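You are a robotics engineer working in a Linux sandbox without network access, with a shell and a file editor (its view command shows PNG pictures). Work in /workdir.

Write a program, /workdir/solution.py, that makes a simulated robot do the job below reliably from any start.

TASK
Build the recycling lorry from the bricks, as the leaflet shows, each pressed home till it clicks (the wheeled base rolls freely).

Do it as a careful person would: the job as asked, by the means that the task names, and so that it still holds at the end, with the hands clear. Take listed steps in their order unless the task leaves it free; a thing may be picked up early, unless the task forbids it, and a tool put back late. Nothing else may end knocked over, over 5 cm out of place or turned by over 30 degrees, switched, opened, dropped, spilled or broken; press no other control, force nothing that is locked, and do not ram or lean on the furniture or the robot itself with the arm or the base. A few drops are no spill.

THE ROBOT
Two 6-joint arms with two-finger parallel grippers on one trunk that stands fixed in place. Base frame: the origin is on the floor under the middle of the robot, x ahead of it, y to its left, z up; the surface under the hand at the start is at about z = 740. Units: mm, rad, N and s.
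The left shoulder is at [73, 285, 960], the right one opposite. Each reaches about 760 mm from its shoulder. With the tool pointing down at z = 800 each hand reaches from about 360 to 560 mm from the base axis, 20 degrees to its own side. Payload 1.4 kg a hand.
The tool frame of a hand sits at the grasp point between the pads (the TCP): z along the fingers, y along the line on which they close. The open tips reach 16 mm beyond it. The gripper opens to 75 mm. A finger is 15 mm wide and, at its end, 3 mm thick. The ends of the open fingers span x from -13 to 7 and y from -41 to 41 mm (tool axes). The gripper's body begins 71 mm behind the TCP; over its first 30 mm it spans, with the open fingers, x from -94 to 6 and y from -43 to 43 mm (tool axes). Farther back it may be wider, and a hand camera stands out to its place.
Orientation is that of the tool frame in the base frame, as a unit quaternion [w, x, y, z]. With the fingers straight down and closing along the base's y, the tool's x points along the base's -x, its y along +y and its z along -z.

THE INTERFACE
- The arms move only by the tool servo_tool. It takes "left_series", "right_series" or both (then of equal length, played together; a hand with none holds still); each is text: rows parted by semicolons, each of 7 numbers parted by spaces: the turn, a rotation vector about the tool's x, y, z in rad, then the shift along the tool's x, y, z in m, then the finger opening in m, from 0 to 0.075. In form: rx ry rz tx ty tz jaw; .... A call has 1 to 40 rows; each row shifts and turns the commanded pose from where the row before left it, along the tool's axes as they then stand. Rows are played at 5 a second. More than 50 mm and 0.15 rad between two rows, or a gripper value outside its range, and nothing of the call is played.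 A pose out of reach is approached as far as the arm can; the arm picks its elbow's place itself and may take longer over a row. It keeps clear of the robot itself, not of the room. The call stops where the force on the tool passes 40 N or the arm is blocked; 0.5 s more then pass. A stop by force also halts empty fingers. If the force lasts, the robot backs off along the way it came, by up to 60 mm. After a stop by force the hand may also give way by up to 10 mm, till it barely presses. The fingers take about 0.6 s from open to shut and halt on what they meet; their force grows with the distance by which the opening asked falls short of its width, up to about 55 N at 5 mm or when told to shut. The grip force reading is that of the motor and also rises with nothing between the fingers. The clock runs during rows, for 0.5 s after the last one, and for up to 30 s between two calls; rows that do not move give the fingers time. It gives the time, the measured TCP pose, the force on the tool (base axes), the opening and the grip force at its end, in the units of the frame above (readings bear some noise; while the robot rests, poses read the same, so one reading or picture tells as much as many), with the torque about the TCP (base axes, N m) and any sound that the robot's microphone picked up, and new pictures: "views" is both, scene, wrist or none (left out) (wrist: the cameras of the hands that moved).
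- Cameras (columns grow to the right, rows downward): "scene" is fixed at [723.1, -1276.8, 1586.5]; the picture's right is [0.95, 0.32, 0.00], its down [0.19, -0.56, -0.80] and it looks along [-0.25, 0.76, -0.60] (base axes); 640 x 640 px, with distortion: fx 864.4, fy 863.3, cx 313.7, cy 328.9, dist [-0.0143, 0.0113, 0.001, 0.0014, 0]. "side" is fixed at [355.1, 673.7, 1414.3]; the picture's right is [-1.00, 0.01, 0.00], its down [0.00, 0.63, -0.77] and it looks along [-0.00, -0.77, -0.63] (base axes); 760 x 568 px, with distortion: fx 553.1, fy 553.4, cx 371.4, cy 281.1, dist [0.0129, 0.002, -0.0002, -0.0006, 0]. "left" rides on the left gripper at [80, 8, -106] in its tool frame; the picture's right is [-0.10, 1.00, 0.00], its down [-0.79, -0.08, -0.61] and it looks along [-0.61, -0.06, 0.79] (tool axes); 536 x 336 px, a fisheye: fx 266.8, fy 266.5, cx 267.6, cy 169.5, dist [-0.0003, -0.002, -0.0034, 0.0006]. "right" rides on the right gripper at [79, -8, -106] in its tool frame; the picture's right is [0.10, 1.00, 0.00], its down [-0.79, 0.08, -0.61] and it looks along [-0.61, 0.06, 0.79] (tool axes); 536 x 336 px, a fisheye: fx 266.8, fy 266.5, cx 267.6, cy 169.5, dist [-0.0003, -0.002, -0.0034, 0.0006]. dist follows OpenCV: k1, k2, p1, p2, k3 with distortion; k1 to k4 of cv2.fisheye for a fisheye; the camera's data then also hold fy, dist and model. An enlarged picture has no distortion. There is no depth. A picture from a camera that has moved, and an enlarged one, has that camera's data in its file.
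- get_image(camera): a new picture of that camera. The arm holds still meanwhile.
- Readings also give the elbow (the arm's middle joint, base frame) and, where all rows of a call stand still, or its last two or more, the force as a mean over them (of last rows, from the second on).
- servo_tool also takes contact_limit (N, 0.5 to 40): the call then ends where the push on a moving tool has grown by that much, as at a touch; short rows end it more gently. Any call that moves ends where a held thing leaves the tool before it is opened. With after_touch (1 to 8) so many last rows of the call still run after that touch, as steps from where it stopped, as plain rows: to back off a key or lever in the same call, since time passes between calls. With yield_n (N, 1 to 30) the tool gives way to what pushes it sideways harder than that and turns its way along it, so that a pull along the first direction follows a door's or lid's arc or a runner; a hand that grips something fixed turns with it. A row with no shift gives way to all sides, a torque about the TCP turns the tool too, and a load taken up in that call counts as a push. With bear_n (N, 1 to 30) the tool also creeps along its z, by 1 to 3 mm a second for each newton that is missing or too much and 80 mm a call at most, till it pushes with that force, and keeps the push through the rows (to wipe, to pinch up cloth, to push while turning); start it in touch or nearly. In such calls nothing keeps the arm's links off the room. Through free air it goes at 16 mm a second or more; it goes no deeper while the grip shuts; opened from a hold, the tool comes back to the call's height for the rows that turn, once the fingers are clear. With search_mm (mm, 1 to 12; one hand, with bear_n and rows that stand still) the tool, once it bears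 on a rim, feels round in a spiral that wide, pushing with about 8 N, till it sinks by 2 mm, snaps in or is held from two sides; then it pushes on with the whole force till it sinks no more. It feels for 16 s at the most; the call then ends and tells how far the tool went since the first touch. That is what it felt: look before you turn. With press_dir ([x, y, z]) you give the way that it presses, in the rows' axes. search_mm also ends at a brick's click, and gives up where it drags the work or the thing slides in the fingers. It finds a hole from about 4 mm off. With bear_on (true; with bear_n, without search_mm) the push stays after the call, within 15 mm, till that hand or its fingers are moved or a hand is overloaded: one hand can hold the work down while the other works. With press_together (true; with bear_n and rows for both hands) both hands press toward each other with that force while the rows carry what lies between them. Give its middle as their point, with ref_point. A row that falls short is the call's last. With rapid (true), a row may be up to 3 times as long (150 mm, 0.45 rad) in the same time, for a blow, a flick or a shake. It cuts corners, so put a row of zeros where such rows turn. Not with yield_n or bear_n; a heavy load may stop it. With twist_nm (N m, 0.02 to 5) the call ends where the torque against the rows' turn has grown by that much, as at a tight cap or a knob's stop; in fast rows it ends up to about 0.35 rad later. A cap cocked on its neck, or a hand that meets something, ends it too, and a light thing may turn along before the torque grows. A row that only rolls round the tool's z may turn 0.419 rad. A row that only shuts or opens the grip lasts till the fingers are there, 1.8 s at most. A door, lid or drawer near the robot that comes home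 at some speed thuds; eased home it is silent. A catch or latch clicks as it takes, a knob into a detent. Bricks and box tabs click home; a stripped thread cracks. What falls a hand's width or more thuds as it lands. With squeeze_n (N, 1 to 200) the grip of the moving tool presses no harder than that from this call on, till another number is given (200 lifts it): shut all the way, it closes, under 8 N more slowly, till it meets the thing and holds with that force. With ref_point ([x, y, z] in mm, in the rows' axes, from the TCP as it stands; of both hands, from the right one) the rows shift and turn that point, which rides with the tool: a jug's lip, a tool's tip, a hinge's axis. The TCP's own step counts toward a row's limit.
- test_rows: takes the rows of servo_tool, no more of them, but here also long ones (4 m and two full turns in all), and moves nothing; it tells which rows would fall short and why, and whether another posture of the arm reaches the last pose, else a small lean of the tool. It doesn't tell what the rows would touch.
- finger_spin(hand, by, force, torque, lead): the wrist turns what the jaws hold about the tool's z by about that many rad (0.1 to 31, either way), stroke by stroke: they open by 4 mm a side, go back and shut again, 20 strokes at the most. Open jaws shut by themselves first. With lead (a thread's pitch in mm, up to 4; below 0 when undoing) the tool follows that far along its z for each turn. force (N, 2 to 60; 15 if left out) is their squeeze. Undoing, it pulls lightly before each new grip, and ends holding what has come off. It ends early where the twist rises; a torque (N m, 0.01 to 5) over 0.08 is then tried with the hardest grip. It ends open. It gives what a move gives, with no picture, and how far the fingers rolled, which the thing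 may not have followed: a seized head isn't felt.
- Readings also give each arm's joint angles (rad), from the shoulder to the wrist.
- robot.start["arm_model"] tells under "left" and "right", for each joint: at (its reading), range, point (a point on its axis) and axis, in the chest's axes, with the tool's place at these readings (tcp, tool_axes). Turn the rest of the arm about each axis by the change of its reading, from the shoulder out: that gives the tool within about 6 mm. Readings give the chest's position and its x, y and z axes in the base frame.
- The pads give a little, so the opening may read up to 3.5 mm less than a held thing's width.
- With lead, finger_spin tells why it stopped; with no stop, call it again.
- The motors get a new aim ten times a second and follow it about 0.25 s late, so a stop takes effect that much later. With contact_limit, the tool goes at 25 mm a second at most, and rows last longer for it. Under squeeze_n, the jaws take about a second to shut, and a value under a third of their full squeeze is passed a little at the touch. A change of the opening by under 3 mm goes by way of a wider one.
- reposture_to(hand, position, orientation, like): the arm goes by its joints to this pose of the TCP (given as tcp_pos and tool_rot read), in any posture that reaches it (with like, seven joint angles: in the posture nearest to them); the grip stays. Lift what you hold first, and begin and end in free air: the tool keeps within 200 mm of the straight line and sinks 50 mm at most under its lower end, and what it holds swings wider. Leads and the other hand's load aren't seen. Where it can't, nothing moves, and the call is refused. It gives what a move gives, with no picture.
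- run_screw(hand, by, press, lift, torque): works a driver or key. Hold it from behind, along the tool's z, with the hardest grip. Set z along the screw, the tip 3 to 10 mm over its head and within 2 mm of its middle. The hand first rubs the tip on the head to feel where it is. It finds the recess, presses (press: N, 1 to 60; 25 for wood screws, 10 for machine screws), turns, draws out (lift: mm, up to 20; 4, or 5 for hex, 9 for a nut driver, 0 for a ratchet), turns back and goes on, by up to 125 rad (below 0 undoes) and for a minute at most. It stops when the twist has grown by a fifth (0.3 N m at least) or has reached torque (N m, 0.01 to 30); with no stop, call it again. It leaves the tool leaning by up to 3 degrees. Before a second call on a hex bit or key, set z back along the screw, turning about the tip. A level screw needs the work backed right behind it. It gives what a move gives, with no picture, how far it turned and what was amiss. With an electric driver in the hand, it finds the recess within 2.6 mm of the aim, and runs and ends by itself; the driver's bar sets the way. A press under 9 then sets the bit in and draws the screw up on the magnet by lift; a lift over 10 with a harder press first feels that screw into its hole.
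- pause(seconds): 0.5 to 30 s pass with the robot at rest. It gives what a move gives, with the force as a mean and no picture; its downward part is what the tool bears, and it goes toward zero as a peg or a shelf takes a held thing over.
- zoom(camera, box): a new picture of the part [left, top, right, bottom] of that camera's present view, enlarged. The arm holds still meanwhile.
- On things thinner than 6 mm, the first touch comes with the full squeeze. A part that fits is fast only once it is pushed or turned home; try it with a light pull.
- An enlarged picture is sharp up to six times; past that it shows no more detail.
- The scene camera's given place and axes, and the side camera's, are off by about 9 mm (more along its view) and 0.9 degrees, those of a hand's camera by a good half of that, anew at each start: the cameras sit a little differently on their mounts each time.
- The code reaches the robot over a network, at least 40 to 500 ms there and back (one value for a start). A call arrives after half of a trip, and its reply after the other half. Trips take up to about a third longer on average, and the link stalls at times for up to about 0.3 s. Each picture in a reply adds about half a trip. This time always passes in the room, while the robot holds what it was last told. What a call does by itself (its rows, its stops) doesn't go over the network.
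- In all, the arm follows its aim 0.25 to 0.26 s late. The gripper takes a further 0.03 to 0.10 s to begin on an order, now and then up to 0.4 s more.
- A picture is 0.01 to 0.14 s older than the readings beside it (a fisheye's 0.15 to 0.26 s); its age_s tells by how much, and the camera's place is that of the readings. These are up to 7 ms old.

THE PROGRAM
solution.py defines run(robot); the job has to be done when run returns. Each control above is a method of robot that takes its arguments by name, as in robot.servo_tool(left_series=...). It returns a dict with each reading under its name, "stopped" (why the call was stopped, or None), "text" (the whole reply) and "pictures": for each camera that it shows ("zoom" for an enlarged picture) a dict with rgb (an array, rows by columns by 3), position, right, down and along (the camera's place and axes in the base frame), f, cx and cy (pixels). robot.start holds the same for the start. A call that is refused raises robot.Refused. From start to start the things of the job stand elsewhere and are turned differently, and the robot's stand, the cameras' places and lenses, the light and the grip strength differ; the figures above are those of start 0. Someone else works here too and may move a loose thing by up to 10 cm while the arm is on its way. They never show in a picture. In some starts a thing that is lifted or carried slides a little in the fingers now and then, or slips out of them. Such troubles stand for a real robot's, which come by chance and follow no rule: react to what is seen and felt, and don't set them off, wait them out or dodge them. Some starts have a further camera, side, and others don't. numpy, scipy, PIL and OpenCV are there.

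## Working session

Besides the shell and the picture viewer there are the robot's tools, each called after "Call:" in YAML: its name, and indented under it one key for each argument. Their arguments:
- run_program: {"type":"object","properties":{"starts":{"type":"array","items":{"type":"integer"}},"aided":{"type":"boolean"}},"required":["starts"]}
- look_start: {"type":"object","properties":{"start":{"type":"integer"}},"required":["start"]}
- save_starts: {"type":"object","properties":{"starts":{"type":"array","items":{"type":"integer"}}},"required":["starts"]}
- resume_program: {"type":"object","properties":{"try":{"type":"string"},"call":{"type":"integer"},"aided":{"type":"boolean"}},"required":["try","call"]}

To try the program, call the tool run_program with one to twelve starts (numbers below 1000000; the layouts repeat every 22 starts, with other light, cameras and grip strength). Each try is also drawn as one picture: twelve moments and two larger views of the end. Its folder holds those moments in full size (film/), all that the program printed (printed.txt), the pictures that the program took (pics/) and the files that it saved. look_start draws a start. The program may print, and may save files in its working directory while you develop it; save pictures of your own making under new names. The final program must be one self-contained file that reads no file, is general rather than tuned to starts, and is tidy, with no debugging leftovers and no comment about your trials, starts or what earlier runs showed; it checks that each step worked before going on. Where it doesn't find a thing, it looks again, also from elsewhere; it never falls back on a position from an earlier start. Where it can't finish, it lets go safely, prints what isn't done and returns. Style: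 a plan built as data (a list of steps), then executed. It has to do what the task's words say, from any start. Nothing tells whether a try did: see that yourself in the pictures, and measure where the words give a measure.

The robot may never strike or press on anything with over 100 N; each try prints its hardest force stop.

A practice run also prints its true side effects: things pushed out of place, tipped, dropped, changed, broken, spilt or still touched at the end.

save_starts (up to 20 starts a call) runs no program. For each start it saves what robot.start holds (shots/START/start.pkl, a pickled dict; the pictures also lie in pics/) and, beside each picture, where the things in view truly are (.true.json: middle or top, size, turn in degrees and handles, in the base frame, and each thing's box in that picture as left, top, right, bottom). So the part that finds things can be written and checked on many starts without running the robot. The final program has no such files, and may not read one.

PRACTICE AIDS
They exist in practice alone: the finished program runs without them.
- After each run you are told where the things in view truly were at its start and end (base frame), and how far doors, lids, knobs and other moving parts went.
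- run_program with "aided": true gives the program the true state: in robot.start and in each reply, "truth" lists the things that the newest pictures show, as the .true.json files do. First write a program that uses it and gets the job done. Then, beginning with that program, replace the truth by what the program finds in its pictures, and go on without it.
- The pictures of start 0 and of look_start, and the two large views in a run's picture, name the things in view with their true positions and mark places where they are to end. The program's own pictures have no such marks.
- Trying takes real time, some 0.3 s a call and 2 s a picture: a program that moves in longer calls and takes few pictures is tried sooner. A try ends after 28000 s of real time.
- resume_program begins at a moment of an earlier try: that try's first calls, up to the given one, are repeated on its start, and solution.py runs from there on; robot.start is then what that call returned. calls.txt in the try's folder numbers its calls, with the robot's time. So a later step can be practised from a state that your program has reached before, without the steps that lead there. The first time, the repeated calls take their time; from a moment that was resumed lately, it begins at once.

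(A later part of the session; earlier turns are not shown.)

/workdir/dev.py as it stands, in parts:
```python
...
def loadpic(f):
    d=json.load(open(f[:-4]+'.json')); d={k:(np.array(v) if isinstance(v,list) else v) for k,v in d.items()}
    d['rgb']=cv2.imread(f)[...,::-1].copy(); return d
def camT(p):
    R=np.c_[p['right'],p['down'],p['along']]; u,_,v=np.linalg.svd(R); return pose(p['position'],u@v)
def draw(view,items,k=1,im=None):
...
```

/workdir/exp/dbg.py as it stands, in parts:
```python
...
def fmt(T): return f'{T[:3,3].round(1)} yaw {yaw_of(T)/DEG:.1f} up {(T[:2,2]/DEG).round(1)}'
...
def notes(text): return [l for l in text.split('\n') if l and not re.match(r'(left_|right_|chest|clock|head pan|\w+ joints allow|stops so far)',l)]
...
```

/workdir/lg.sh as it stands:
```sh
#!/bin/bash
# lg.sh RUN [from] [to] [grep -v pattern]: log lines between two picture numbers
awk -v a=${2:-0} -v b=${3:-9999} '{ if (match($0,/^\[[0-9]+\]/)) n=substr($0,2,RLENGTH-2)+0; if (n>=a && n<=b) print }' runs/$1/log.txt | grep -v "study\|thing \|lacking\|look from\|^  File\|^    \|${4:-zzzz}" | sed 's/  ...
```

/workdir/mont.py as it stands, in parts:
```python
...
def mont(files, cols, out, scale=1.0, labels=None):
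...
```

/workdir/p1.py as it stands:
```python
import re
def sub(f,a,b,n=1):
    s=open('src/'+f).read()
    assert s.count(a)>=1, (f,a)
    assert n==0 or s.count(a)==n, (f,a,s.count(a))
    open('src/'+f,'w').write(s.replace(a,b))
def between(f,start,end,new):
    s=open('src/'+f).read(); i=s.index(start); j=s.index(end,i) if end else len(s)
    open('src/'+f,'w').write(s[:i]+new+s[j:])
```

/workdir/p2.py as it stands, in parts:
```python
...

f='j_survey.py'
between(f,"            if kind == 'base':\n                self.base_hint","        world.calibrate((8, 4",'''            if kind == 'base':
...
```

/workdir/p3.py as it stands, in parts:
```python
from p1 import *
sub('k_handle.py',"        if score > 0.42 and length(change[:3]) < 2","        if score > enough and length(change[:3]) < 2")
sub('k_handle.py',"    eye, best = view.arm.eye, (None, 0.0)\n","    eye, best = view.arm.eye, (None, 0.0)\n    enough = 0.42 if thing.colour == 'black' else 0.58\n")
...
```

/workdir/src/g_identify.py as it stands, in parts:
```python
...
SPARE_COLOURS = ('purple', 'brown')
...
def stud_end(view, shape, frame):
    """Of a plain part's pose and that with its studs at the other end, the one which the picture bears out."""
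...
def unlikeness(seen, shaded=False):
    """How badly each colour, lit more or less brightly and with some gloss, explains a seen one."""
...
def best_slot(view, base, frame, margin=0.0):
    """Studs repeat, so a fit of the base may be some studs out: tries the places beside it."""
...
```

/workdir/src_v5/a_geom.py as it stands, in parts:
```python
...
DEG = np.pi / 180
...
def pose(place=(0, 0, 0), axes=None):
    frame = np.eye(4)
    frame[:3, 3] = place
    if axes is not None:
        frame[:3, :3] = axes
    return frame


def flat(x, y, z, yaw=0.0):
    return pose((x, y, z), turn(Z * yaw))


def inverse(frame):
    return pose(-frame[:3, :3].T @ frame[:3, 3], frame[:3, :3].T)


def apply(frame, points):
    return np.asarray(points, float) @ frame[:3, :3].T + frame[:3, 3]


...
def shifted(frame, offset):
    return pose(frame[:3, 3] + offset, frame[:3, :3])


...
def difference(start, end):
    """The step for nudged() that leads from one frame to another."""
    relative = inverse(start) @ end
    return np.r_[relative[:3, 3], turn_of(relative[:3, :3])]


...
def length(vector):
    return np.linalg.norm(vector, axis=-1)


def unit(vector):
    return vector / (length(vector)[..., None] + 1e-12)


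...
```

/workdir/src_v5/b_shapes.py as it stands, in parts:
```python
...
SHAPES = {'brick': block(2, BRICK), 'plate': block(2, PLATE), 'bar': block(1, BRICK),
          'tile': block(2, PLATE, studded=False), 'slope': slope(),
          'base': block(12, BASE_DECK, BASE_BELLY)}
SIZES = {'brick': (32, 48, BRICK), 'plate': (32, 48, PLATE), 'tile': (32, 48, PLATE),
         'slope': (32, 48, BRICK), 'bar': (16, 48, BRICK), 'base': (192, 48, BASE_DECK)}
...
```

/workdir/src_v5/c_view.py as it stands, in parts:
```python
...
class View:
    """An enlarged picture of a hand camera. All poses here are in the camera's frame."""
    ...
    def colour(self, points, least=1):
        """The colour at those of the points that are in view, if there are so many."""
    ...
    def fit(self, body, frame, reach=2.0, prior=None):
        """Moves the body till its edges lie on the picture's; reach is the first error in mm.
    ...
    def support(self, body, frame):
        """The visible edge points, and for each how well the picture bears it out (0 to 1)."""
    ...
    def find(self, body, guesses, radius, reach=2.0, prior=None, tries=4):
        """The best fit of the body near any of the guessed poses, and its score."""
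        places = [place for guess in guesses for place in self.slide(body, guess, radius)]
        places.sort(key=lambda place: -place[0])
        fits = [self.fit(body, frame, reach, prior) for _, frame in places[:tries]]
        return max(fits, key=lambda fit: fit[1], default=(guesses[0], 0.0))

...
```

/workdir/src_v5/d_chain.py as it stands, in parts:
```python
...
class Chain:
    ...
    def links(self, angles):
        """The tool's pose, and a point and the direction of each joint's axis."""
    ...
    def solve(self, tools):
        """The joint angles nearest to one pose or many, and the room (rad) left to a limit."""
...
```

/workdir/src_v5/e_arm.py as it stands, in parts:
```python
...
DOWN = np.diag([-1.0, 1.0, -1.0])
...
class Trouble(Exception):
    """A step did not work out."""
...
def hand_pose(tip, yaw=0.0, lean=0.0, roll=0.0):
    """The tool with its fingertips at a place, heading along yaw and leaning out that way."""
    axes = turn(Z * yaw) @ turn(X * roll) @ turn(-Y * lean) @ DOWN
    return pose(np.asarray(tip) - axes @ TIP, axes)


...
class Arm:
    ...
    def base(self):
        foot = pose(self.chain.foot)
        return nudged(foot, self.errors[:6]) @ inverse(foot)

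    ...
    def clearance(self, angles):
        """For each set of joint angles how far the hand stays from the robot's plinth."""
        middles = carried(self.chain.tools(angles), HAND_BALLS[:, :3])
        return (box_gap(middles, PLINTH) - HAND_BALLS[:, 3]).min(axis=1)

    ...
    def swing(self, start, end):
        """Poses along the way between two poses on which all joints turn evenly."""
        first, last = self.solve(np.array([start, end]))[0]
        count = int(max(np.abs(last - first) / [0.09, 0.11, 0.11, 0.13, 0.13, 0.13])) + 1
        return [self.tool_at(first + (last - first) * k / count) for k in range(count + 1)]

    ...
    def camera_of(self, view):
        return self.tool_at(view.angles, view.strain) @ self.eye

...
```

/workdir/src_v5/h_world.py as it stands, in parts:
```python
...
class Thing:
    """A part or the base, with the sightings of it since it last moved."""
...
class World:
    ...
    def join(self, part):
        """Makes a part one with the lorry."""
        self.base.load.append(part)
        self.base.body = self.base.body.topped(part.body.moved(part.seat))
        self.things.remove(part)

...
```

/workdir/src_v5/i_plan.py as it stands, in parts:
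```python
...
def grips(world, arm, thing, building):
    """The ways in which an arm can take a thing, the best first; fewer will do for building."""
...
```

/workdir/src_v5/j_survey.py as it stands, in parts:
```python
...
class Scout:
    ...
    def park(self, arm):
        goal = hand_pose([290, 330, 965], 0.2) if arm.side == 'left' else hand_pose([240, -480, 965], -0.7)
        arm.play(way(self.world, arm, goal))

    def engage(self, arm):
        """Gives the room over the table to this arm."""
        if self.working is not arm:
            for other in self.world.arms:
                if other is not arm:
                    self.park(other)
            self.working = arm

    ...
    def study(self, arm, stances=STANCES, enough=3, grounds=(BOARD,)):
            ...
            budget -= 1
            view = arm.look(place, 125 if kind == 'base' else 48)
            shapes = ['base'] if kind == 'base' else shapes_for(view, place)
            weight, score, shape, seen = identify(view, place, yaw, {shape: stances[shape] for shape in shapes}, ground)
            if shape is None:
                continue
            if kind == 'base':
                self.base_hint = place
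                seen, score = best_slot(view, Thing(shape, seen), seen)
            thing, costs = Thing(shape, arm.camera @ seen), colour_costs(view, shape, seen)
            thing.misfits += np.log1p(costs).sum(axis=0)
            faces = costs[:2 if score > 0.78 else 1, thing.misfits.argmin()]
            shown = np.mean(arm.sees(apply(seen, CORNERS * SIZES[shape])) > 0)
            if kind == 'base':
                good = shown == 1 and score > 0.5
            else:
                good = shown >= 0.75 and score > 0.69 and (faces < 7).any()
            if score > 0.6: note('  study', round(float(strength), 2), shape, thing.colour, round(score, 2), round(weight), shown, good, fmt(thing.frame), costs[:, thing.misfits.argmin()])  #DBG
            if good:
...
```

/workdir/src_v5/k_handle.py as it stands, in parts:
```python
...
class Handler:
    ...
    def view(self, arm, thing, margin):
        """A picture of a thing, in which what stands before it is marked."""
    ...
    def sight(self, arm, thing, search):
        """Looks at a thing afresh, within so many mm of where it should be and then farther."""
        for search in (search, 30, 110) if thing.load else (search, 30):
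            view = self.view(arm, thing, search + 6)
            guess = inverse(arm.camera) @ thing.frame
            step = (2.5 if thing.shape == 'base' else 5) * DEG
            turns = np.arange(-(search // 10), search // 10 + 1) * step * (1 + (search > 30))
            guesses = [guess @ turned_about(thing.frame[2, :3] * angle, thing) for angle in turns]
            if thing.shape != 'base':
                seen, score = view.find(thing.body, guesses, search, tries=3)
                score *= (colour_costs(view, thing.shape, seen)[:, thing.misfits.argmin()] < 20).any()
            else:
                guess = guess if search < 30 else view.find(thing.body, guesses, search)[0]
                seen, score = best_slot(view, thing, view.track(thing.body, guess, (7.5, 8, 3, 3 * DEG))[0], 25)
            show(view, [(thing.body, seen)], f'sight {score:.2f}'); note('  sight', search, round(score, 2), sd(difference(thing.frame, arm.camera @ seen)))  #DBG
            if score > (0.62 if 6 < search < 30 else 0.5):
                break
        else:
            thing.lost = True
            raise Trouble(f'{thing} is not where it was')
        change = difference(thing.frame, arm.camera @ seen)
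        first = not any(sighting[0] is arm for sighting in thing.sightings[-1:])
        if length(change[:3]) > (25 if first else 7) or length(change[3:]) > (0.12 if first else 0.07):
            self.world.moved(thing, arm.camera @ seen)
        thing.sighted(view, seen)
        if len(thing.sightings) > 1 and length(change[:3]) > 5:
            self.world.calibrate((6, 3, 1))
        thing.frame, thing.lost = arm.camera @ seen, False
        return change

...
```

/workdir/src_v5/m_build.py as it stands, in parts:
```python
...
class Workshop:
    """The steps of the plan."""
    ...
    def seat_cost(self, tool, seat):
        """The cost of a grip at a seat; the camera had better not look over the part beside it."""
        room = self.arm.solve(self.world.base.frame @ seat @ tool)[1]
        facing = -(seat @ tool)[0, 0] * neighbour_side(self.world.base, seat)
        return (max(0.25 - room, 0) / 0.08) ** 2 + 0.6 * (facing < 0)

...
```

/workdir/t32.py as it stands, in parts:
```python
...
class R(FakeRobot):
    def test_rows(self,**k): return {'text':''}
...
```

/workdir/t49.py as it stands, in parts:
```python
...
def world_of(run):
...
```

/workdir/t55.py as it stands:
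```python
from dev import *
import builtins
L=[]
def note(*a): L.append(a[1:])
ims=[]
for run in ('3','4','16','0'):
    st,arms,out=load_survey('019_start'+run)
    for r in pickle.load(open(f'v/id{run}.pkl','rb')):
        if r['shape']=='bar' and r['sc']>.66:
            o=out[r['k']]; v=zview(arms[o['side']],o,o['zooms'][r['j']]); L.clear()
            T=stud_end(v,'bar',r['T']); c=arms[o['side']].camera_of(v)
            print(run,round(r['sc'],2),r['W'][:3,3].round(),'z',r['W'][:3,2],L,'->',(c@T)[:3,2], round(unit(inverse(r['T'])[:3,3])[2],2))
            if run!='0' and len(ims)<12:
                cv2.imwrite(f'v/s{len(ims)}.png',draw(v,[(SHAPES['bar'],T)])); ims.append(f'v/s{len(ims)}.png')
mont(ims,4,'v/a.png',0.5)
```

```bash
cd /workdir; cat > t56.py <<'EOF'
from dev import *
ims=[]
def fr(p,z,yaw=0):
    z=unit(np.array(z,float)); y=unit(np.cross(Z,z)) if abs(z[2])<.9 else Y; return pose(p,np.c_[np.cross(y,z),y,z])
files=sorted(glob.glob('runs/030_start148/pics/*_zoom.png'),key=lambda f:int(f.split('/')[-1].split('_')[0]))
for f in files:
    n=int(f.split('/')[-1].split('_')[0])
    if n>680: break
    d=json.load(open(f[:-4]+'.json')); T=camT({k:np.array(v) for k,v in d.items() if k in('right','down','along','position')})
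    for name,F in (('side',fr([258,-459,757],[.97,.25,0])@pose(-Z*0)),('head',flat(359.5,-510,749))):
        if (name=='head')!=(n>640): continue
        c=apply(inverse(T),F[:3,3]); px=np.array([d['cx'],d['cy']])+d['f']*c[:2]/c[2]
        if c[2]<0 or abs(px-268).max()>170: continue
        v=View(loadpic(f)); S,sc=v.find(SHAPES['bar'],[inverse(T)@F],35,tries=5)
        if sc<.5: continue
        print(n,name,round(sc,2),end=' '); R=stud_end(v,'bar',S); print('   ->',(T@R)[:3,2],round(unit(inverse(S)[:3,3])[2],2))
        if len(ims)<8: cv2.imwrite(f'v/s{len(ims)}.png',v.rgb[...,::-1]); ims.append(f'v/s{len(ims)}.png')
mont(ims,4,'v/a.png',0.5)
EOF
python t56.py
```

```text
35 side 0.75    -> [ 0.97  0.26 -0.01] 0.07
36 side 0.72    -> [ 0.97  0.26 -0.01] 0.07
77 side 0.61    -> [ 0.97  0.25 -0.  ] 0.29
81 side 0.6    -> [ 0.97  0.25 -0.  ] 0.29
112 side 0.85    -> [ 0.97  0.25 -0.01] 0.04
118 side 0.83    -> [ 0.97  0.25 -0.02] 0.03
```

```bash
cd /workdir; cat > q1.py <<'EOF'
from p1 import *
between('g_identify.py','def stud_end(','def unlikeness(','''def stud_end(view, shape, frame):
    """Of a plain part's pose and that with its studs at the other end, the one which the picture bears out.

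    Seen end on, the near end shows their rings or not; seen from the side, they stand out at the far end or not."""
    if shape not in ('brick', 'plate', 'bar'):
        return frame
    body, middle = SHAPES[shape], pose(Z * SIZES[shape][2] / 2)
    other, eye = frame @ middle @ pose(axes=DOWN) @ inverse(middle), unit(inverse(frame @ middle)[:3, 3])
    near, far = (frame, other) if eye[2] > 0 else (other, frame)
    if abs(eye[2]) > 0.4:
        edges, borne = view.support(body, view.fit(body, near, 0.8)[0])
        rings = borne[edges[:, 0, 2] > SIZES[shape][2] + 1]
        if len(rings): note('  rings', round(eye[2], 2), len(rings), round(rings.mean(), 2))  #DBG
        return frame if len(rings) < 20 else near if rings.mean() > 0.36 else far
    side = np.sign(inverse(far)[0, 3])
    studs = body.studs[body.studs[:, 0] * side >= 0] + [3.5 * side, 0, 2.8]
    stud, gap, face = (view.colour(apply(far, points), 2) for points in (studs, studs[1:] - 8 * Y, studs - 8 * Z))
    if stud is None or gap is None or face is None or abs(eye[0]) < 0.7:
        return frame
    note('  bumps', round(eye[2], 2), stud, gap, face)  #DBG
    stud, gap, face = (unit(colour + 10) for colour in (stud, gap, face))
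    return far if length(stud - face) < 0.5 * length(gap - face) else near


''')
EOF
python q1.py; python t56.py; python t55.py | grep -v "^0\|^4 0.7 \|^4 0.8 "
```

```text
35 side 0.75    -> [ 0.97  0.26 -0.01] 0.07
36 side 0.72    -> [ 0.97  0.26 -0.01] 0.07
77 side 0.61 [0]   bumps 0.27 [225. 117.  55.] [120.   87.5  73. ] [243. 182. 160.]
   -> [ 0.97  0.25 -0.  ] 0.29
81 side 0.6 [0]   bumps 0.26 [218. 110.  48.] [170.5 156.5 150.5] [239. 176. 154.]
   -> [ 0.97  0.25 -0.  ] 0.29
112 side 0.85 [0]   bumps 0.01 [231. 128.  81.] [116.5 111.5 107.5] [230. 129.  84.]
   -> [-0.97 -0.25  0.01] 0.04
118 side 0.83 [0]   bumps -0.0 [81. 75. 70.] [84.  80.  73.5] [242. 136.  84.]
   -> [-0.97 -0.25  0.02] 0.03
3 0.79 [ 343. -616.  750.] z [ 1.    0.08 -0.05] [] -> [ 1.    0.08 -0.05] 0.05
[0]   bumps 0.16 [127. 129. 124.] [132.5 132.  130. ] [238. 117.  31.]
3 0.7 [ 365. -610.  749.] z [-1.   -0.09  0.03] [] -> [-1.   -0.09  0.03] 0.19
[0]   rings -0.46 72 0.72
3 0.79 [ 346. -614.  748.] z [ 1.    0.09 -0.02] [] -> [-1.   -0.09  0.02] -0.44
[0]   bumps -0.38 [197. 153. 126.] [191.5 146.5 122. ] [246. 123.  43.]
3 0.79 [ 343. -619.  747.] z [ 1.    0.1  -0.01] [] -> [-1.   -0.1   0.01] -0.36
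[0]   rings 0.68 72 0.8
[0]   rings -0.7 72 0.24
4 0.93 [ 408. -570.  748.] z [ 0.26 -0.96  0.03] [] -> [ 0.26 -0.96  0.03] -0.69
[0]   bumps -0.28 [217.  98.  13.] [128.5 120.  115. ] [222. 100.  11.]
4 0.88 [ 403. -572.  747.] z [ 0.26 -0.96  0.04] [] -> [ 0.26 -0.96  0.04] -0.25
[0]   rings -0.5 72 0.18
4 0.89 [ 406. -566.  750.] z [ 0.28 -0.96  0.03] [] -> [ 0.28 -0.96  0.03] -0.48
[0]   rings -0.83 72 0.2
4 0.89 [ 411. -560.  747.] z [ 0.27 -0.96  0.01] [] -> [ 0.27 -0.96  0.01] -0.83
[0]   rings 0.79 72 0.88
[0]   bumps 0.21 [101.  89.  79.] [79.  55.  38.5] [254. 126.  65.]
16 0.72 [ 279. -454.  749.] z [-0.97 -0.26  0.  ] [] -> [-0.97 -0.26  0.  ] 0.24
[0]   rings 0.69 72 0.87
[0]   rings 0.69 72 0.89
[0]   bumps 0.02 [149. 142. 123.] [170.  160.5 138.5] [97. 39.  3.]
[0]   rings 0.89 72 0.82
[0]   rings 0.71 72 0.79
```

View /workdir/v/a.png

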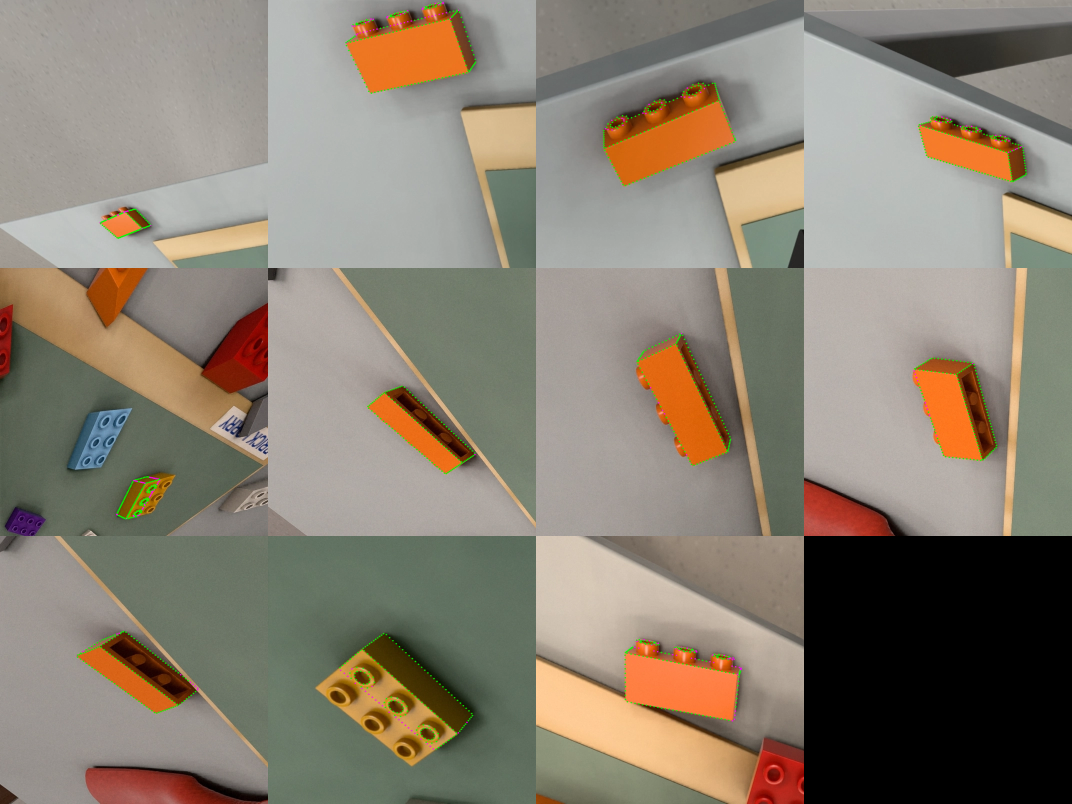

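```bash
cd /workdir; cat > q1.py <<'EOF'
from p1 import *
f='g_identify.py'
between(f,"    stud, gap, face = (view.colour","def unlikeness(",'''    stud, gap = (view.colour(apply(far, points), 2) for points in (studs, studs[1:] - 8 * Y))
    if stud is None or gap is None or abs(eye[0]) < 0.7:
        return frame
    note('  bumps', round(eye[2], 2), stud, gap)  #DBG
    return far if length(stud - gap) > 75 else near


''')
sub(f,"""    if shape not in ('brick', 'plate', 'bar'):
        return frame
""","""    upright = (view.arm.camera_of(view) @ frame)[2, 2] > 0.8
    if shape != 'bar' and (upright or shape not in ('brick', 'plate')):
        return frame
""")
sub('j_survey.py',"""                seen, score = best_slot(view, Thing(shape, seen), seen)
""","""                seen, score = best_slot(view, Thing(shape, seen), seen)
            seen = stud_end(view, shape, seen) if score > 0.69 else seen
""")
sub('k_handle.py',"""            raise Trouble(f'{thing} is not where it was')
        change =""","""            raise Trouble(f'{thing} is not where it was')
        seen = stud_end(view, thing.shape, seen)
        change =""")
EOF
python q1.py; sed -i 's/R=stud_end(v,/v.arm=type("A",(),{"camera_of":lambda s,v:T})(); R=stud_end(v,/' t56.py; python t56.py
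```

```text
35 side 0.75    -> [ 0.97  0.26 -0.01] 0.07
36 side 0.72    -> [ 0.97  0.26 -0.01] 0.07
77 side 0.61 [0]   bumps 0.27 [225. 117.  55.] [120.   87.5  73. ]
   -> [-0.97 -0.25  0.  ] 0.29
81 side 0.6 [0]   bumps 0.26 [218. 110.  48.] [170.5 156.5 150.5]
   -> [-0.97 -0.25  0.  ] 0.29
112 side 0.85 [0]   bumps 0.01 [231. 128.  81.] [116.5 111.5 107.5]
   -> [-0.97 -0.25  0.01] 0.04
118 side 0.83 [0]   bumps -0.0 [81. 75. 70.] [84.  80.  73.5]
   -> [-0.97 -0.25  0.02] 0.03
```

```bash
cd /workdir; W=170 ./lg.sh 030_start137 0 9999 'trim\|cmp\|peck\|slots\|watch' | awk '/===== orange slope/{p=1} p' | head -36; tail -n 40 runs/030_start137/calls.txt | cut -c1-200 | head -14; grep -n "berth" runs/030_start137/log.txt | head -2
```

```text
[136] ===== orange slope -80.0 51.2 [385.1 28.5 749.] yaw 103.9 up [-0.1 0.1] cpu 139 wall 2297
[136] direct inf
[136] shift with left 0.0 0.4 width 48.0 64.0 tool z [-0.21 0. -0.98]
[137] sight 14 0.77 [0.94 0.74 0.07] [0.1 0.3 -0.]
[138] at grip [-1.32 5.31 -1.94] force [-1.6 1.7 -0.6]
[139] at grip [1.4 1.62 1.23] force [0.1 -0.6 -0.2]
[140] held 0.56 [-0.39 0.1 0.21] [0.1 0.2 0.] opening 46.6
[140] put 0.0 [363.5 84. 749.] yaw 150.0 up [0. 0.]
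[140] direct inf
[140] shift with left 0.0 0.4 width 48.0 64.0 tool z [-0.21 0. -0.98]
[141] sight 14 0.85 [2.99 -2.54 -0.23] [0. 0.3 -0.4]
[142] at grip [-1.93 4.79 -1.14] force [-2.4 0.9 -1.8]
[143] at grip [0.5 1.51 0.29] force [0.8 0.2 0.6]
[144] held 0.57 [-0.19 0.07 -0.78] [0.2 -1.5 0.2] opening 46.6
[144] put 0.0 [363.5 84. 749.] yaw 150.0 up [0. 0.]
[144] direct inf
[144] shift with left 0.0 0.1 width 48.0 64.0 tool z [-0.21 0. -0.98]
[145] sight 14 0.84 [3.82 -3.08 -0.27] [-0. 0.2 -0.7]
[146] at grip [-1.9 4.18 -1.03] force [-1.7 1. 0.3]
[147] at grip [1.61 3.92 0.27] force [0.3 -0.1 0.6]
[148] at grip [-1.23 1.63 -0.28] force [-0.9 0.6 -0.1]
[149] held 0.61 [-0.22 0.14 -0.79] [0.3 -1.9 0.3] opening 46.8
[149] put 0.0 [363.5 84. 749.] yaw 150.0 up [0. 0.]
[149] direct inf
[149] shift with left 0.0 0.0 width 48.0 64.0 tool z [-0.21 0. -0.98]
[150] sight 14 0.84 [4.13 -2.93 -0.45] [-0.1 0.2 -0.6]
[151] at grip [-2.24 5.52 -2.38] force [-1.2 0.6 0.1]
[152] at grip [-1.05 4.75 -0.16] force [-1.4 1. 0.2]
[153] at grip [0.11 -0.58 0.41] force [-1. 1.1 -0.5]
[154] held 0.63 [0.05 0. 0.04] [0.1 0.1 0.2] opening 46.6
[154] put 0.0 [363.5 84. 749.] yaw 150.0 up [0. 0.]
[154] direct inf
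[154] shift with left 0.0 0.3 width 48.0 64.0 tool z [-0.21 0. -0.98]
[155] sight 14 0.83 [2.28 -3.54 -0.35] [-0. 0.3 -0.7]
[156] at grip [-0.64 4.98 -0.1] force [0.3 -0.2 1.]
[157] at grip [-0.08 2.43 -1.24] force [-0.6 1.3 0.5]
915 1724.2 s servo_tool
916 1724.5 s zoom
917 1729.3 s servo_tool
918 1729.6 s zoom
919 1734.6 s servo_tool
920 1734.9 s zoom
921 1736.9 s servo_tool
922 1739.2 s servo_tool
923 1739.5 s zoom
924 1740.2 s test_rows
925 1741.2 s servo_tool
926 1745.8 s servo_tool
927 1747.1 s servo_tool
928 1749.3 s servo_tool
163:[1] berth [ 444.5 -300.   749. ] yaw 90.0 up [0. 0.] base [ 504.1 -251.7  750.3] yaw 101.2 up [-0.2  0.1]
198:[15]   DONE home False 1 off berth [-0.87  2.33  1.08] [ 0.  -0.1 -0.3]
```

```bash
cd /workdir; cat > t57.py <<'EOF'
from t49 import *
def note(*a): pass
w=world_of('030_start137'); W=w.world; print(w.arm.side)
t=[t for t in W.things if t.shape=='slope'][0]
W.things=[x for x in W.things if x.shape in('base','slope','tile','plate','bar') or x.colour in SPARE_COLOURS]
W.base.frame=flat(444.5,-300,749,np.pi/2)
for F in (flat(363.5,84,749,150*DEG),flat(385,28.5,749,104*DEG)):
    t.frame=F
    for g in grips(W,w.arm,t,True)[:8]:
        T=t.frame@g.tool; seat=pose([-80,0,51.2])
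        print(round(g.cost,1),round(w.seat_cost(g.tool,seat),1),fmt(T),w.arm.solve(T),w.arm.solve(shifted(T,Z*45))[1])
    print()
EOF
python t57.py; sed -n 895,915p runs/030_start137/calls.txt; cat src/d_chain.py | sed -n 1,70p
```

```text
right
0.0 0.0 [364.43  83.46 771.04] yaw -30.0 up [-10.32   5.96] (array([ 0.92,  1.05,  1.05,  1.06,  1.36, -1.7 ]), np.float64(0.3072820581157323)) 0.2690159772216263
0.0 0.0 [362.57  84.54 771.04] yaw 150.0 up [10.32 -5.96] (array([0.89, 1.04, 1.08, 0.99, 1.78, 1.41]), np.float64(0.31939891187735336)) 0.28208646081300326
0.4 0.0 [363.65  83.91 770.43] yaw -30.0 up [-3.46  2.  ] (array([ 0.97,  1.04,  1.1 ,  1.01,  1.5 , -1.65]), np.float64(0.3292007213018484)) 0.2942326226255788
0.4 0.0 [361.79  84.98 771.33] yaw 150.0 up [16.97 -9.8 ] (array([0.94, 1.02, 1.11, 0.96, 1.92, 1.45]), np.float64(0.33705569322598417)) 0.3011045348403939
0.4 0.0 [363.35  84.09 770.43] yaw 150.0 up [ 3.46 -2.  ] (array([0.84, 1.08, 1.02, 1.03, 1.64, 1.36]), np.float64(0.29223451603674644)) 0.2544756364961138
0.5 0.1 [365.21  83.02 771.33] yaw -30.0 up [-16.97   9.8 ] (array([ 0.87,  1.09,  0.99,  1.13,  1.23, -1.76]), np.float64(0.2739864715197453)) 0.2328805128219895
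0.5 0.0 [364.43  83.46 771.04] yaw -30.0 up [-10.32   5.96] (array([ 0.92,  1.05,  1.05,  1.06,  1.36, -1.7 ]), np.float64(0.3072820581157323)) 0.2690159772216263
0.5 0.0 [362.57  84.54 771.04] yaw 150.0 up [10.32 -5.96] (array([0.89, 1.04, 1.08, 0.99, 1.78, 1.41]), np.float64(0.31939891187735336)) 0.28208646081300326

0.0 0.0 [385.26  27.46 771.04] yaw -76.0 up [-2.88 11.56] (array([ 0.8 ,  0.91,  1.33,  0.79,  1.39, -1.  ]), np.float64(0.4453696620416895)) 0.4148139749148787
0.4 0.0 [385.04  28.33 770.43] yaw -76.0 up [-0.97  3.88] (array([ 0.85,  0.99,  1.18,  0.92,  1.51, -0.97]), np.float64(0.3719252130445031)) 0.3395003522275366
0.4 0.1 [385.48  26.59 771.33] yaw -76.0 up [-4.74 19.01] (array([ 0.76,  0.85,  1.45,  0.66,  1.27, -1.03]), np.float64(0.5073412121759903)) 0.4789132324352333
0.5 0.0 [385.26  27.46 771.04] yaw -76.0 up [-2.88 11.56] (array([ 0.8 ,  0.91,  1.33,  0.79,  1.39, -1.  ]), np.float64(0.4453696620416895)) 0.4148139749148787
0.9 0.0 [385.04  28.33 770.43] yaw -76.0 up [-0.97  3.88] (array([ 0.85,  0.99,  1.18,  0.92,  1.51, -0.97]), np.float64(0.3719252130445031)) 0.3395003522275366
0.9 0.1 [385.48  26.59 771.33] yaw -76.0 up [-4.74 19.01] (array([ 0.76,  0.85,  1.45,  0.66,  1.27, -1.03]), np.float64(0.5073412121759903)) 0.4789132324352333
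1.4 1.1 [385.63  25.97 771.32] yaw -76.0 up [-6.08 24.37] (array([ 0.72,  0.81,  1.54,  0.57,  1.17, -1.05]), np.float64(0.5477735288429799)) 0.5213116980684217
1.9 1.1 [385.63  25.97 771.32] yaw -76.0 up [-6.08 24.37] (array([ 0.72,  0.81,  1.54,  0.57,  1.17, -1.05]), np.float64(0.5477735288429799)) 0.5213116980684217

895 1689.6 s servo_tool
896 1689.9 s zoom
897 1694.7 s servo_tool
898 1695.0 s zoom
899 1696.9 s servo_tool
900 1699.1 s servo_tool
901 1699.4 s zoom
902 1700.0 s test_rows
903 1701.1 s servo_tool
904 1705.7 s servo_tool
905 1707.5 s servo_tool
906 1709.7 s servo_tool
907 1712.7 s servo_tool
908 1713.0 s test_rows
909 1713.3 s test_rows
910 1713.7 s test_rows
911 1715.5 s servo_tool
912 1715.9 s test_rows
913 1718.7 s servo_tool
914 1719.1 s zoom
915 1724.2 s servo_tool


# ------------------------------------------------------------------ an arm's joints

JOINTS = [0, 1, 3, 4, 5, 6]  # the entries of the readings that belong to real joints


class Chain:
    """The kinematics of one arm: a swivel, three joints in one upright plane, and a wrist."""

    def __init__(self, model, chest):
        self.rest = np.array(model['at'])[JOINTS]
        self.limits = np.array(model['range'])[JOINTS]
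        points = np.array(model['point'])[JOINTS] + chest
        swivel, pitch, _, _, side, roll = unit(np.array(model['axis'])[JOINTS])
        side = unit(side - pitch * (side @ pitch))
        roll = unit(roll - side * (roll @ side))
        points[4:] = points[5] + roll * ((points[4] - points[5]) @ roll)
        self.foot, self.outward = points[0], np.cross(pitch, Z)
        self.points = points - np.outer((points - self.foot) @ pitch, pitch)
        self.axes = np.array([swivel, pitch, pitch, pitch, side, roll])
        axes = Rotation.from_matrix(np.array(model['tool_axes']).T).as_matrix()
        self.tool = pose(np.array(model['tcp']) + chest, axes)

    def links(self, angles):
        """The tool's pose, and a point and the direction of each joint's axis."""
        frame, points, axes = np.eye(4), [], []
        for change, point, axis in zip(angles - self.rest, self.points, self.axes):
            points.append(apply(frame, point))
            axes.append(frame[:3, :3] @ axis)
            spin = turn(axis * change)
            frame = frame @ pose(point - spin @ point, spin)
        return frame @ self.tool, np.array(points), np.array(axes)

    def tools(self, angles):
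        """The tool's pose for each of many sets of joint angles."""
        frames = np.eye(4)
        for changes, point, axis in zip((angles - self.rest).T, self.points, self.axes):
            steps = np.tile(np.eye(4), (len(changes), 1, 1))
            steps[:, :3, :3] = Rotation.from_rotvec(np.outer(changes, axis)).as_matrix()
            steps[:, :3, 3] = point - steps[:, :3, :3] @ point
            frames = frames @ steps
        return frames @ self.tool

    def jacobian(self, angles, place):
        """How a place that rides with the tool shifts and turns with each joint."""
        _, points, axes = self.links(angles)
        return np.r_[np.cross(axes, place - points).T, axes.T]

    def solve(self, tools):
        """The joint angles nearest to one pose or many, and the room (rad) left to a limit."""
        moves = np.reshape(tools, (-1, 4, 4)) @ inverse(self.tool)
        wrist = moves[:, :3, :3] @ self.points[5] + moves[:, :3, 3] - self.foot
        swivel = np.angle((wrist[:, 0] + 1j * wrist[:, 1]) / complex(*self.outward[:2]))
        spin = Rotation.from_rotvec(np.outer(-swivel, Z)) * Rotation.from_matrix(moves[:, :3, :3])
        pitch, side, roll = spin.as_davenport(self.axes[3:], 'intrinsic').T
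        joints = (self.points - self.foot) @ (self.outward + 1j * Z)
        upper, fore, drop = np.diff(joints[1:5])
        span = length(wrist[:, :2]) + 1j * wrist[:, 2] - drop * np.exp(-1j * pitch) - joints[1]
        cosine = (abs(span) ** 2 - abs(upper) ** 2 - abs(fore) ** 2) / (2 * abs(upper * fore))
        bend = np.arccos(np.clip(cosine, -1, 1))
        elbow = np.maximum(bend, 0.2) + np.angle(fore / upper)
        shoulder = np.angle((upper + fore * np.exp(-1j * elbow)) / span)
        angles = self.rest + np.c_[swivel * self.axes[0, 2], shoulder, elbow,
                                   pitch - shoulder - elbow, side, roll]
        angles = wrap(angles - self.limits.mean(axis=1)) + self.limits.mean(axis=1)
        room = np.minimum(angles - self.limits[:, 0], self.limits[:, 1] - angles).min(axis=1)
        room = np.minimum(room, 0.5 * (bend - 0.2))
        return (angles, room) if np.ndim(tools) == 3 else (angles[0], room[0])
```

```bash
cd /workdir; cat build.sh; cat exp/dbg.py | head -60; cat exp/e22.py
```

```text
#!/bin/bash
# build.sh : debug build ; build.sh final : tidy build ; build.sh FILE : debug build with FILE in place of z_main
cd /workdir
if [ "$1" = final ]; then cat src/*.py | grep -v '#DBG' > solution.py
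else cat src/a_*.py exp/dbg.py src/[b-y]_*.py ${1:-src/z_main.py} > solution.py; fi
python3 -m py_compile solution.py && wc -l solution.py
import pickle, time, os, builtins, traceback, sys
np.set_printoptions(precision=2, suppress=True, linewidth=200)
cv2.setNumThreads(1)
T0=time.time()
def fmt(T): return f'{T[:3,3].round(1)} yaw {yaw_of(T)/DEG:.1f} up {(T[:2,2]/DEG).round(1)}'
def sd(d): return f'{d[:3].round(2)} {(d[3:]/DEG).round(1)}'
_n=[0]; _felt=[]
def show(view,items,name,held=None):
    im=view.rgb[...,::-1].copy()
    for k,(body,T) in enumerate(items+([held] if held else [])):
        keep=view.screens
        if k==len(items): view.screens=keep[:-1]
        e,s=view.support(body,T); view.screens=keep
        if not len(e): continue
        for p,w in zip(view.trace(e,T)[0],s): cv2.circle(im,tuple(np.round(p*16).astype(int)),12,(0,255,0) if w>.4 else (255,0,255),-1,cv2.LINE_AA,4)
    _n[0]+=1; cv2.putText(im,f'{_n[0]} {name}',(4,530),0,.8,(0,255,255),2); os.makedirs('dbg',exist_ok=True); cv2.imwrite(f'dbg/{_n[0]:03d}.jpg',im)
_log=open('log.txt','a',buffering=1) if 'start' in os.getcwd() else sys.stdout
def note(*a): builtins.print(f'[{_n[0]}]',*a,file=_log)
def notes(text): return [l for l in text.split('\n') if l and not re.match(r'(left_|right_|chest|clock|head pan|\w+ joints allow|stops so far)',l)]
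def guarded(f):
    def run(robot):
        try: f(robot)
        except Exception as e: note(traceback.format_exc()); builtins.print('EXC',repr(e)[:100])
        import resource; note('end cpu',round(time.process_time()),'wall',round(time.time()-T0),'rss',resource.getrusage(0).ru_maxrss//1024)
    return run
def keep(view,d):
    os.makedirs('cmp',exist_ok=True)
    d.update(jpg=cv2.imencode('.png',view.rgb)[1],f=view.focal,c=view.centre+.5,opening=view.arm.opening)
    pickle.dump(d,open(f'cmp/{_n[0]:03d}.pkl','wb'))
def rebuild(robot, frame, parts):
    st=pickle.load(open('/workdir/shots/119/start.pkl','rb'))
    class R:
        start=st; Refused=robot.Refused
        def __getattr__(s,n): return getattr(robot,n)
    w=Workshop(R()); arm=w.arm=w.scout.working=w.world.arms[1]
    r=robot.pause(seconds=.5)
    for a in w.world.arms: a.command=a._reading(r); a._take(r)
    w.clock=r['clock']
    arm.sight=np.array([-0.61,-3.42,-0.84]); arm.errors=pickle.load(open('/workdir/err119.pkl','rb')); arm.jaw=64.
    w.world.mat=(500,-150,0,130,390,BOARD); w.world.far=640; w.world.near=370
    base=Thing('base',frame); base.weight=9; w.world.things=[base]
    for colour,shape,place,height in parts:
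        t=Thing(shape,frame); t.misfits[NAMES.index(colour)]=-9; t.seat=pose([place,0,height]); w.world.things.append(t); w.world.join(t)
    return w,arm,base
def slot(number): return (2.5 - number) * 2 * PITCH
FIRST, SECOND, THIRD = BASE_DECK, BASE_DECK + BRICK, BASE_DECK + 2 * BRICK
BODY = list(enumerate(('green', 'red', 'yellow', 'blue'), 1))
PARTS = [*((colour, 'brick', slot(k), FIRST) for k, colour in BODY),
         ('white', 'brick', slot(0), FIRST), ('black', 'brick', slot(5), FIRST),
         *((colour, 'brick', slot(k), SECOND) for k, colour in BODY)]
@guarded
def run(robot):
    w,arm,base=rebuild(robot,flat(473.4,-245,749,92*DEG),PARTS[:5]); W=w.world
    w.link.clicks=5; w.berth=base.frame
    t=Thing('brick',base.frame@pose([-80,0,32])); t.misfits[NAMES.index('black')]=-9; t.seat=pose([-80,0,32]); W.things.append(t)
    for _ in range(2): arm.play(arm.easing(arm.aimed)); arm.trim()
    w.verify(t); w.secure(); note('verified',t in base.load,w.link.clicks)
    for f in (flat(554.6,-535,749,130.9*DEG),pose([369.5,-447.4,748.3],turn(Y*-15.2*DEG)@turn(Z*36.8*DEG))):
        t=Thing('tile',f); W.things.append(t)
    w.fit('grey','tile',-80.,51.2)
    w.fit('grey','tile',-48.,51.2)
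    w.link.clicks-=1
    w.push_home(base.load[-1],99)
```

```bash
cd /workdir; cat > exp/e23.py <<'EOF'
@guarded
def run(robot):
    w=Workshop(robot); W=w.world; out=[]
    def probe(arm,aims):
        command, rows = arm.command, []
        for angles in aims:
            goal = arm.chain.links(angles)[0]
            step, command = difference(command, goal), goal
            rows.append(' '.join(f'{v:.5f}' for v in (*step[3:], *step[:3] / 1e3, arm.jaw / 1e3)))
        return robot.test_rows(**{arm.side + '_series': ';'.join(rows)})['text']
    arm=W.arms[1]; w.scout.engage(arm); w.scout.park(arm)
    for T in (hand_pose([363.5,84,754],-30*DEG,12*DEG),hand_pose([363.5,84,754],150*DEG,12*DEG),hand_pose([385,28,754],-76*DEG,12*DEG)):
        note(fmt(T),notes(probe(arm,arm.solve(np.array([shifted(T,Z*45),T]))[0])))
        note('   via',notes(probe(arm,arm.solve(np.array(arm.swing(arm.aimed,shifted(T,Z*45))[1:]+[T]))[0])))
    rng=np.random.default_rng(int(os.getcwd().split('start')[-1].split('/')[0]) if 'start' in os.getcwd() else 0)
    while len(out)<330:
        p=[rng.uniform(190,600),rng.uniform(-200,260),rng.uniform(742,756)]; yaw=rng.uniform(-np.pi,np.pi); lean=rng.uniform(-10,40)*DEG
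        T=hand_pose(p,yaw,lean); a,room=arm.solve(np.array([shifted(T,Z*45),T]))
        if room.min()<.08 or arm.clearance(a).min()<4: continue
        t=probe(arm,a); out.append((p,yaw,lean,a,arm.clearance(a),' '.join(notes(t))))
    pickle.dump(out,open('probe.pkl','wb'))
EOF
./build.sh exp/e23.py
```

```text
2310 solution.py
```

Call:
run_program:
  starts: [137,0]

```text
start 137: the program ran to its end; ended at 121 s after 338 calls; force stops 0; side effects: none; picture: runs/031_start137/film.png
truly, at the start (base frame, mm): dark grey wheeled base middle [500.0, -259.0, 767.0], turned 101.0 degrees; blue two-by-three brick middle [478.0, -100.0, 761.0], turned -110.0 degrees; yellow two-by-three brick middle [327.0, 96.0, 761.0], turned -61.0 degrees; red two-by-three brick middle [269.0, -189.0, 757.0], turned 163.0 degrees; green two-by-three brick middle [451.0, 342.0, 752.0], turned -163.0 degrees; black two-by-three brick middle [314.0, -95.0, 761.0], turned 159.0 degrees; white two-by-three brick middle [260.0, 92.0, 752.0], turned -85.0 degrees; blue two-by-three brick middle [570.0, 119.0, 761.0], turned -51.0 degrees; yellow two-by-three brick middle [549.0, -47.0, 761.0], turned 13.0 degrees; red two-by-three brick middle [556.0, 198.0, 761.0], turned -123.0 degrees; green two-by-three brick middle [378.0, -35.0, 761.0], turned 88.0 degrees; orange two-by-three sloped brick middle [384.0, 23.0, 761.0], turned -77.0 degrees; light blue two-by-three brick middle [333.0, 363.0, 752.0], turned 130.0 degrees; grey two-by-three building tile middle [267.0, -344.0, 743.0], turned 95.0 degrees; grey two-by-three building tile middle [388.0, -509.0, 749.0], turned -85.0 degrees; grey two-by-three building tile middle [278.0, -251.0, 750.0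], turned 168.0 degrees
truly, at the end (base frame, mm): dark grey wheeled base middle [500.0, -259.0, 767.0], turned 101.0 degrees; blue two-by-three brick middle [478.0, -100.0, 761.0], turned -110.0 degrees; yellow two-by-three brick middle [327.0, 96.0, 761.0], turned -61.0 degrees; red two-by-three brick middle [269.0, -189.0, 757.0], turned 163.0 degrees; green two-by-three brick middle [451.0, 342.0, 752.0], turned -163.0 degrees; black two-by-three brick middle [314.0, -95.0, 761.0], turned 159.0 degrees; white two-by-three brick middle [260.0, 92.0, 752.0], turned -85.0 degrees; blue two-by-three brick middle [570.0, 119.0, 761.0], turned -51.0 degrees; yellow two-by-three brick middle [549.0, -47.0, 761.0], turned 13.0 degrees; red two-by-three brick middle [556.0, 198.0, 761.0], turned -123.0 degrees; green two-by-three brick middle [378.0, -35.0, 761.0], turned 88.0 degrees; orange two-by-three sloped brick middle [384.0, 23.0, 761.0], turned -77.0 degrees; light blue two-by-three brick middle [333.0, 363.0, 752.0], turned 130.0 degrees; grey two-by-three building tile middle [267.0, -344.0, 743.0], turned 95.0 degrees; grey two-by-three building tile middle [388.0, -509.0, 749.0], turned -85.0 degrees; grey two-by-three building tile middle [278.0, -251.0, 750.0], turned 168.0 degrees

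start 0: the program ran to its end; ended at 22 s after 338 calls; force stops 0; side effects: none; picture: runs/031_start0/film.png
truly, at the start (base frame, mm): dark grey wheeled base middle [448.0, -276.0, 767.0], turned -108.0 degrees; blue two-by-three brick middle [333.0, 296.0, 752.0], turned 35.0 degrees; yellow two-by-three brick middle [294.0, -305.0, 761.0], turned -124.0 degrees; red two-by-three brick middle [349.0, -89.0, 761.0], turned 79.0 degrees; green two-by-three brick middle [356.0, 92.0, 761.0], turned -116.0 degrees; black two-by-three brick middle [289.0, 175.0, 761.0], turned 54.0 degrees; white two-by-three brick middle [508.0, -99.0, 761.0], turned 15.0 degrees; blue two-by-three brick middle [513.0, 25.0, 761.0], turned 54.0 degrees; yellow two-by-three brick middle [297.0, 21.0, 761.0], turned -91.0 degrees; red two-by-three brick middle [406.0, 23.0, 761.0], turned 96.0 degrees; green two-by-three brick middle [465.0, 102.0, 761.0], turned -166.0 degrees; orange two-by-three sloped brick middle [293.0, -656.0, 752.0], turned 120.0 degrees; light blue two-by-three brick middle [250.0, -151.0, 760.0], turned -80.0 degrees; grey two-by-three building tile middle [383.0, -663.0, 743.0], turned -58.0 degrees; grey two-by-three building tile middle [406.0, -485.0, 752.0], turned 87.0 degrees; grey two-by-three building tile middle [220.0, -564.0, 748.0], turned 108.0 degrees
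truly, at the end (base frame, mm): dark grey wheeled base middle [448.0, -276.0, 767.0], turned -108.0 degrees; blue two-by-three brick middle [333.0, 296.0, 752.0], turned 35.0 degrees; yellow two-by-three brick middle [294.0, -305.0, 761.0], turned -124.0 degrees; red two-by-three brick middle [349.0, -89.0, 761.0], turned 79.0 degrees; green two-by-three brick middle [356.0, 92.0, 761.0], turned -116.0 degrees; black two-by-three brick middle [289.0, 175.0, 761.0], turned 54.0 degrees; white two-by-three brick middle [508.0, -99.0, 761.0], turned 15.0 degrees; blue two-by-three brick middle [513.0, 25.0, 761.0], turned 54.0 degrees; yellow two-by-three brick middle [297.0, 21.0, 761.0], turned -91.0 degrees; red two-by-three brick middle [406.0, 23.0, 761.0], turned 96.0 degrees; green two-by-three brick middle [465.0, 102.0, 761.0], turned -166.0 degrees; orange two-by-three sloped brick middle [293.0, -656.0, 752.0], turned 120.0 degrees; light blue two-by-three brick middle [250.0, -151.0, 760.0], turned -80.0 degrees; grey two-by-three building tile middle [383.0, -663.0, 743.0], turned -58.0 degrees; grey two-by-three building tile middle [406.0, -485.0, 752.0], turned 87.0 degrees; grey two-by-three building tile middle [220.0, -564.0, 748.0], turned 108.0 degrees
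```

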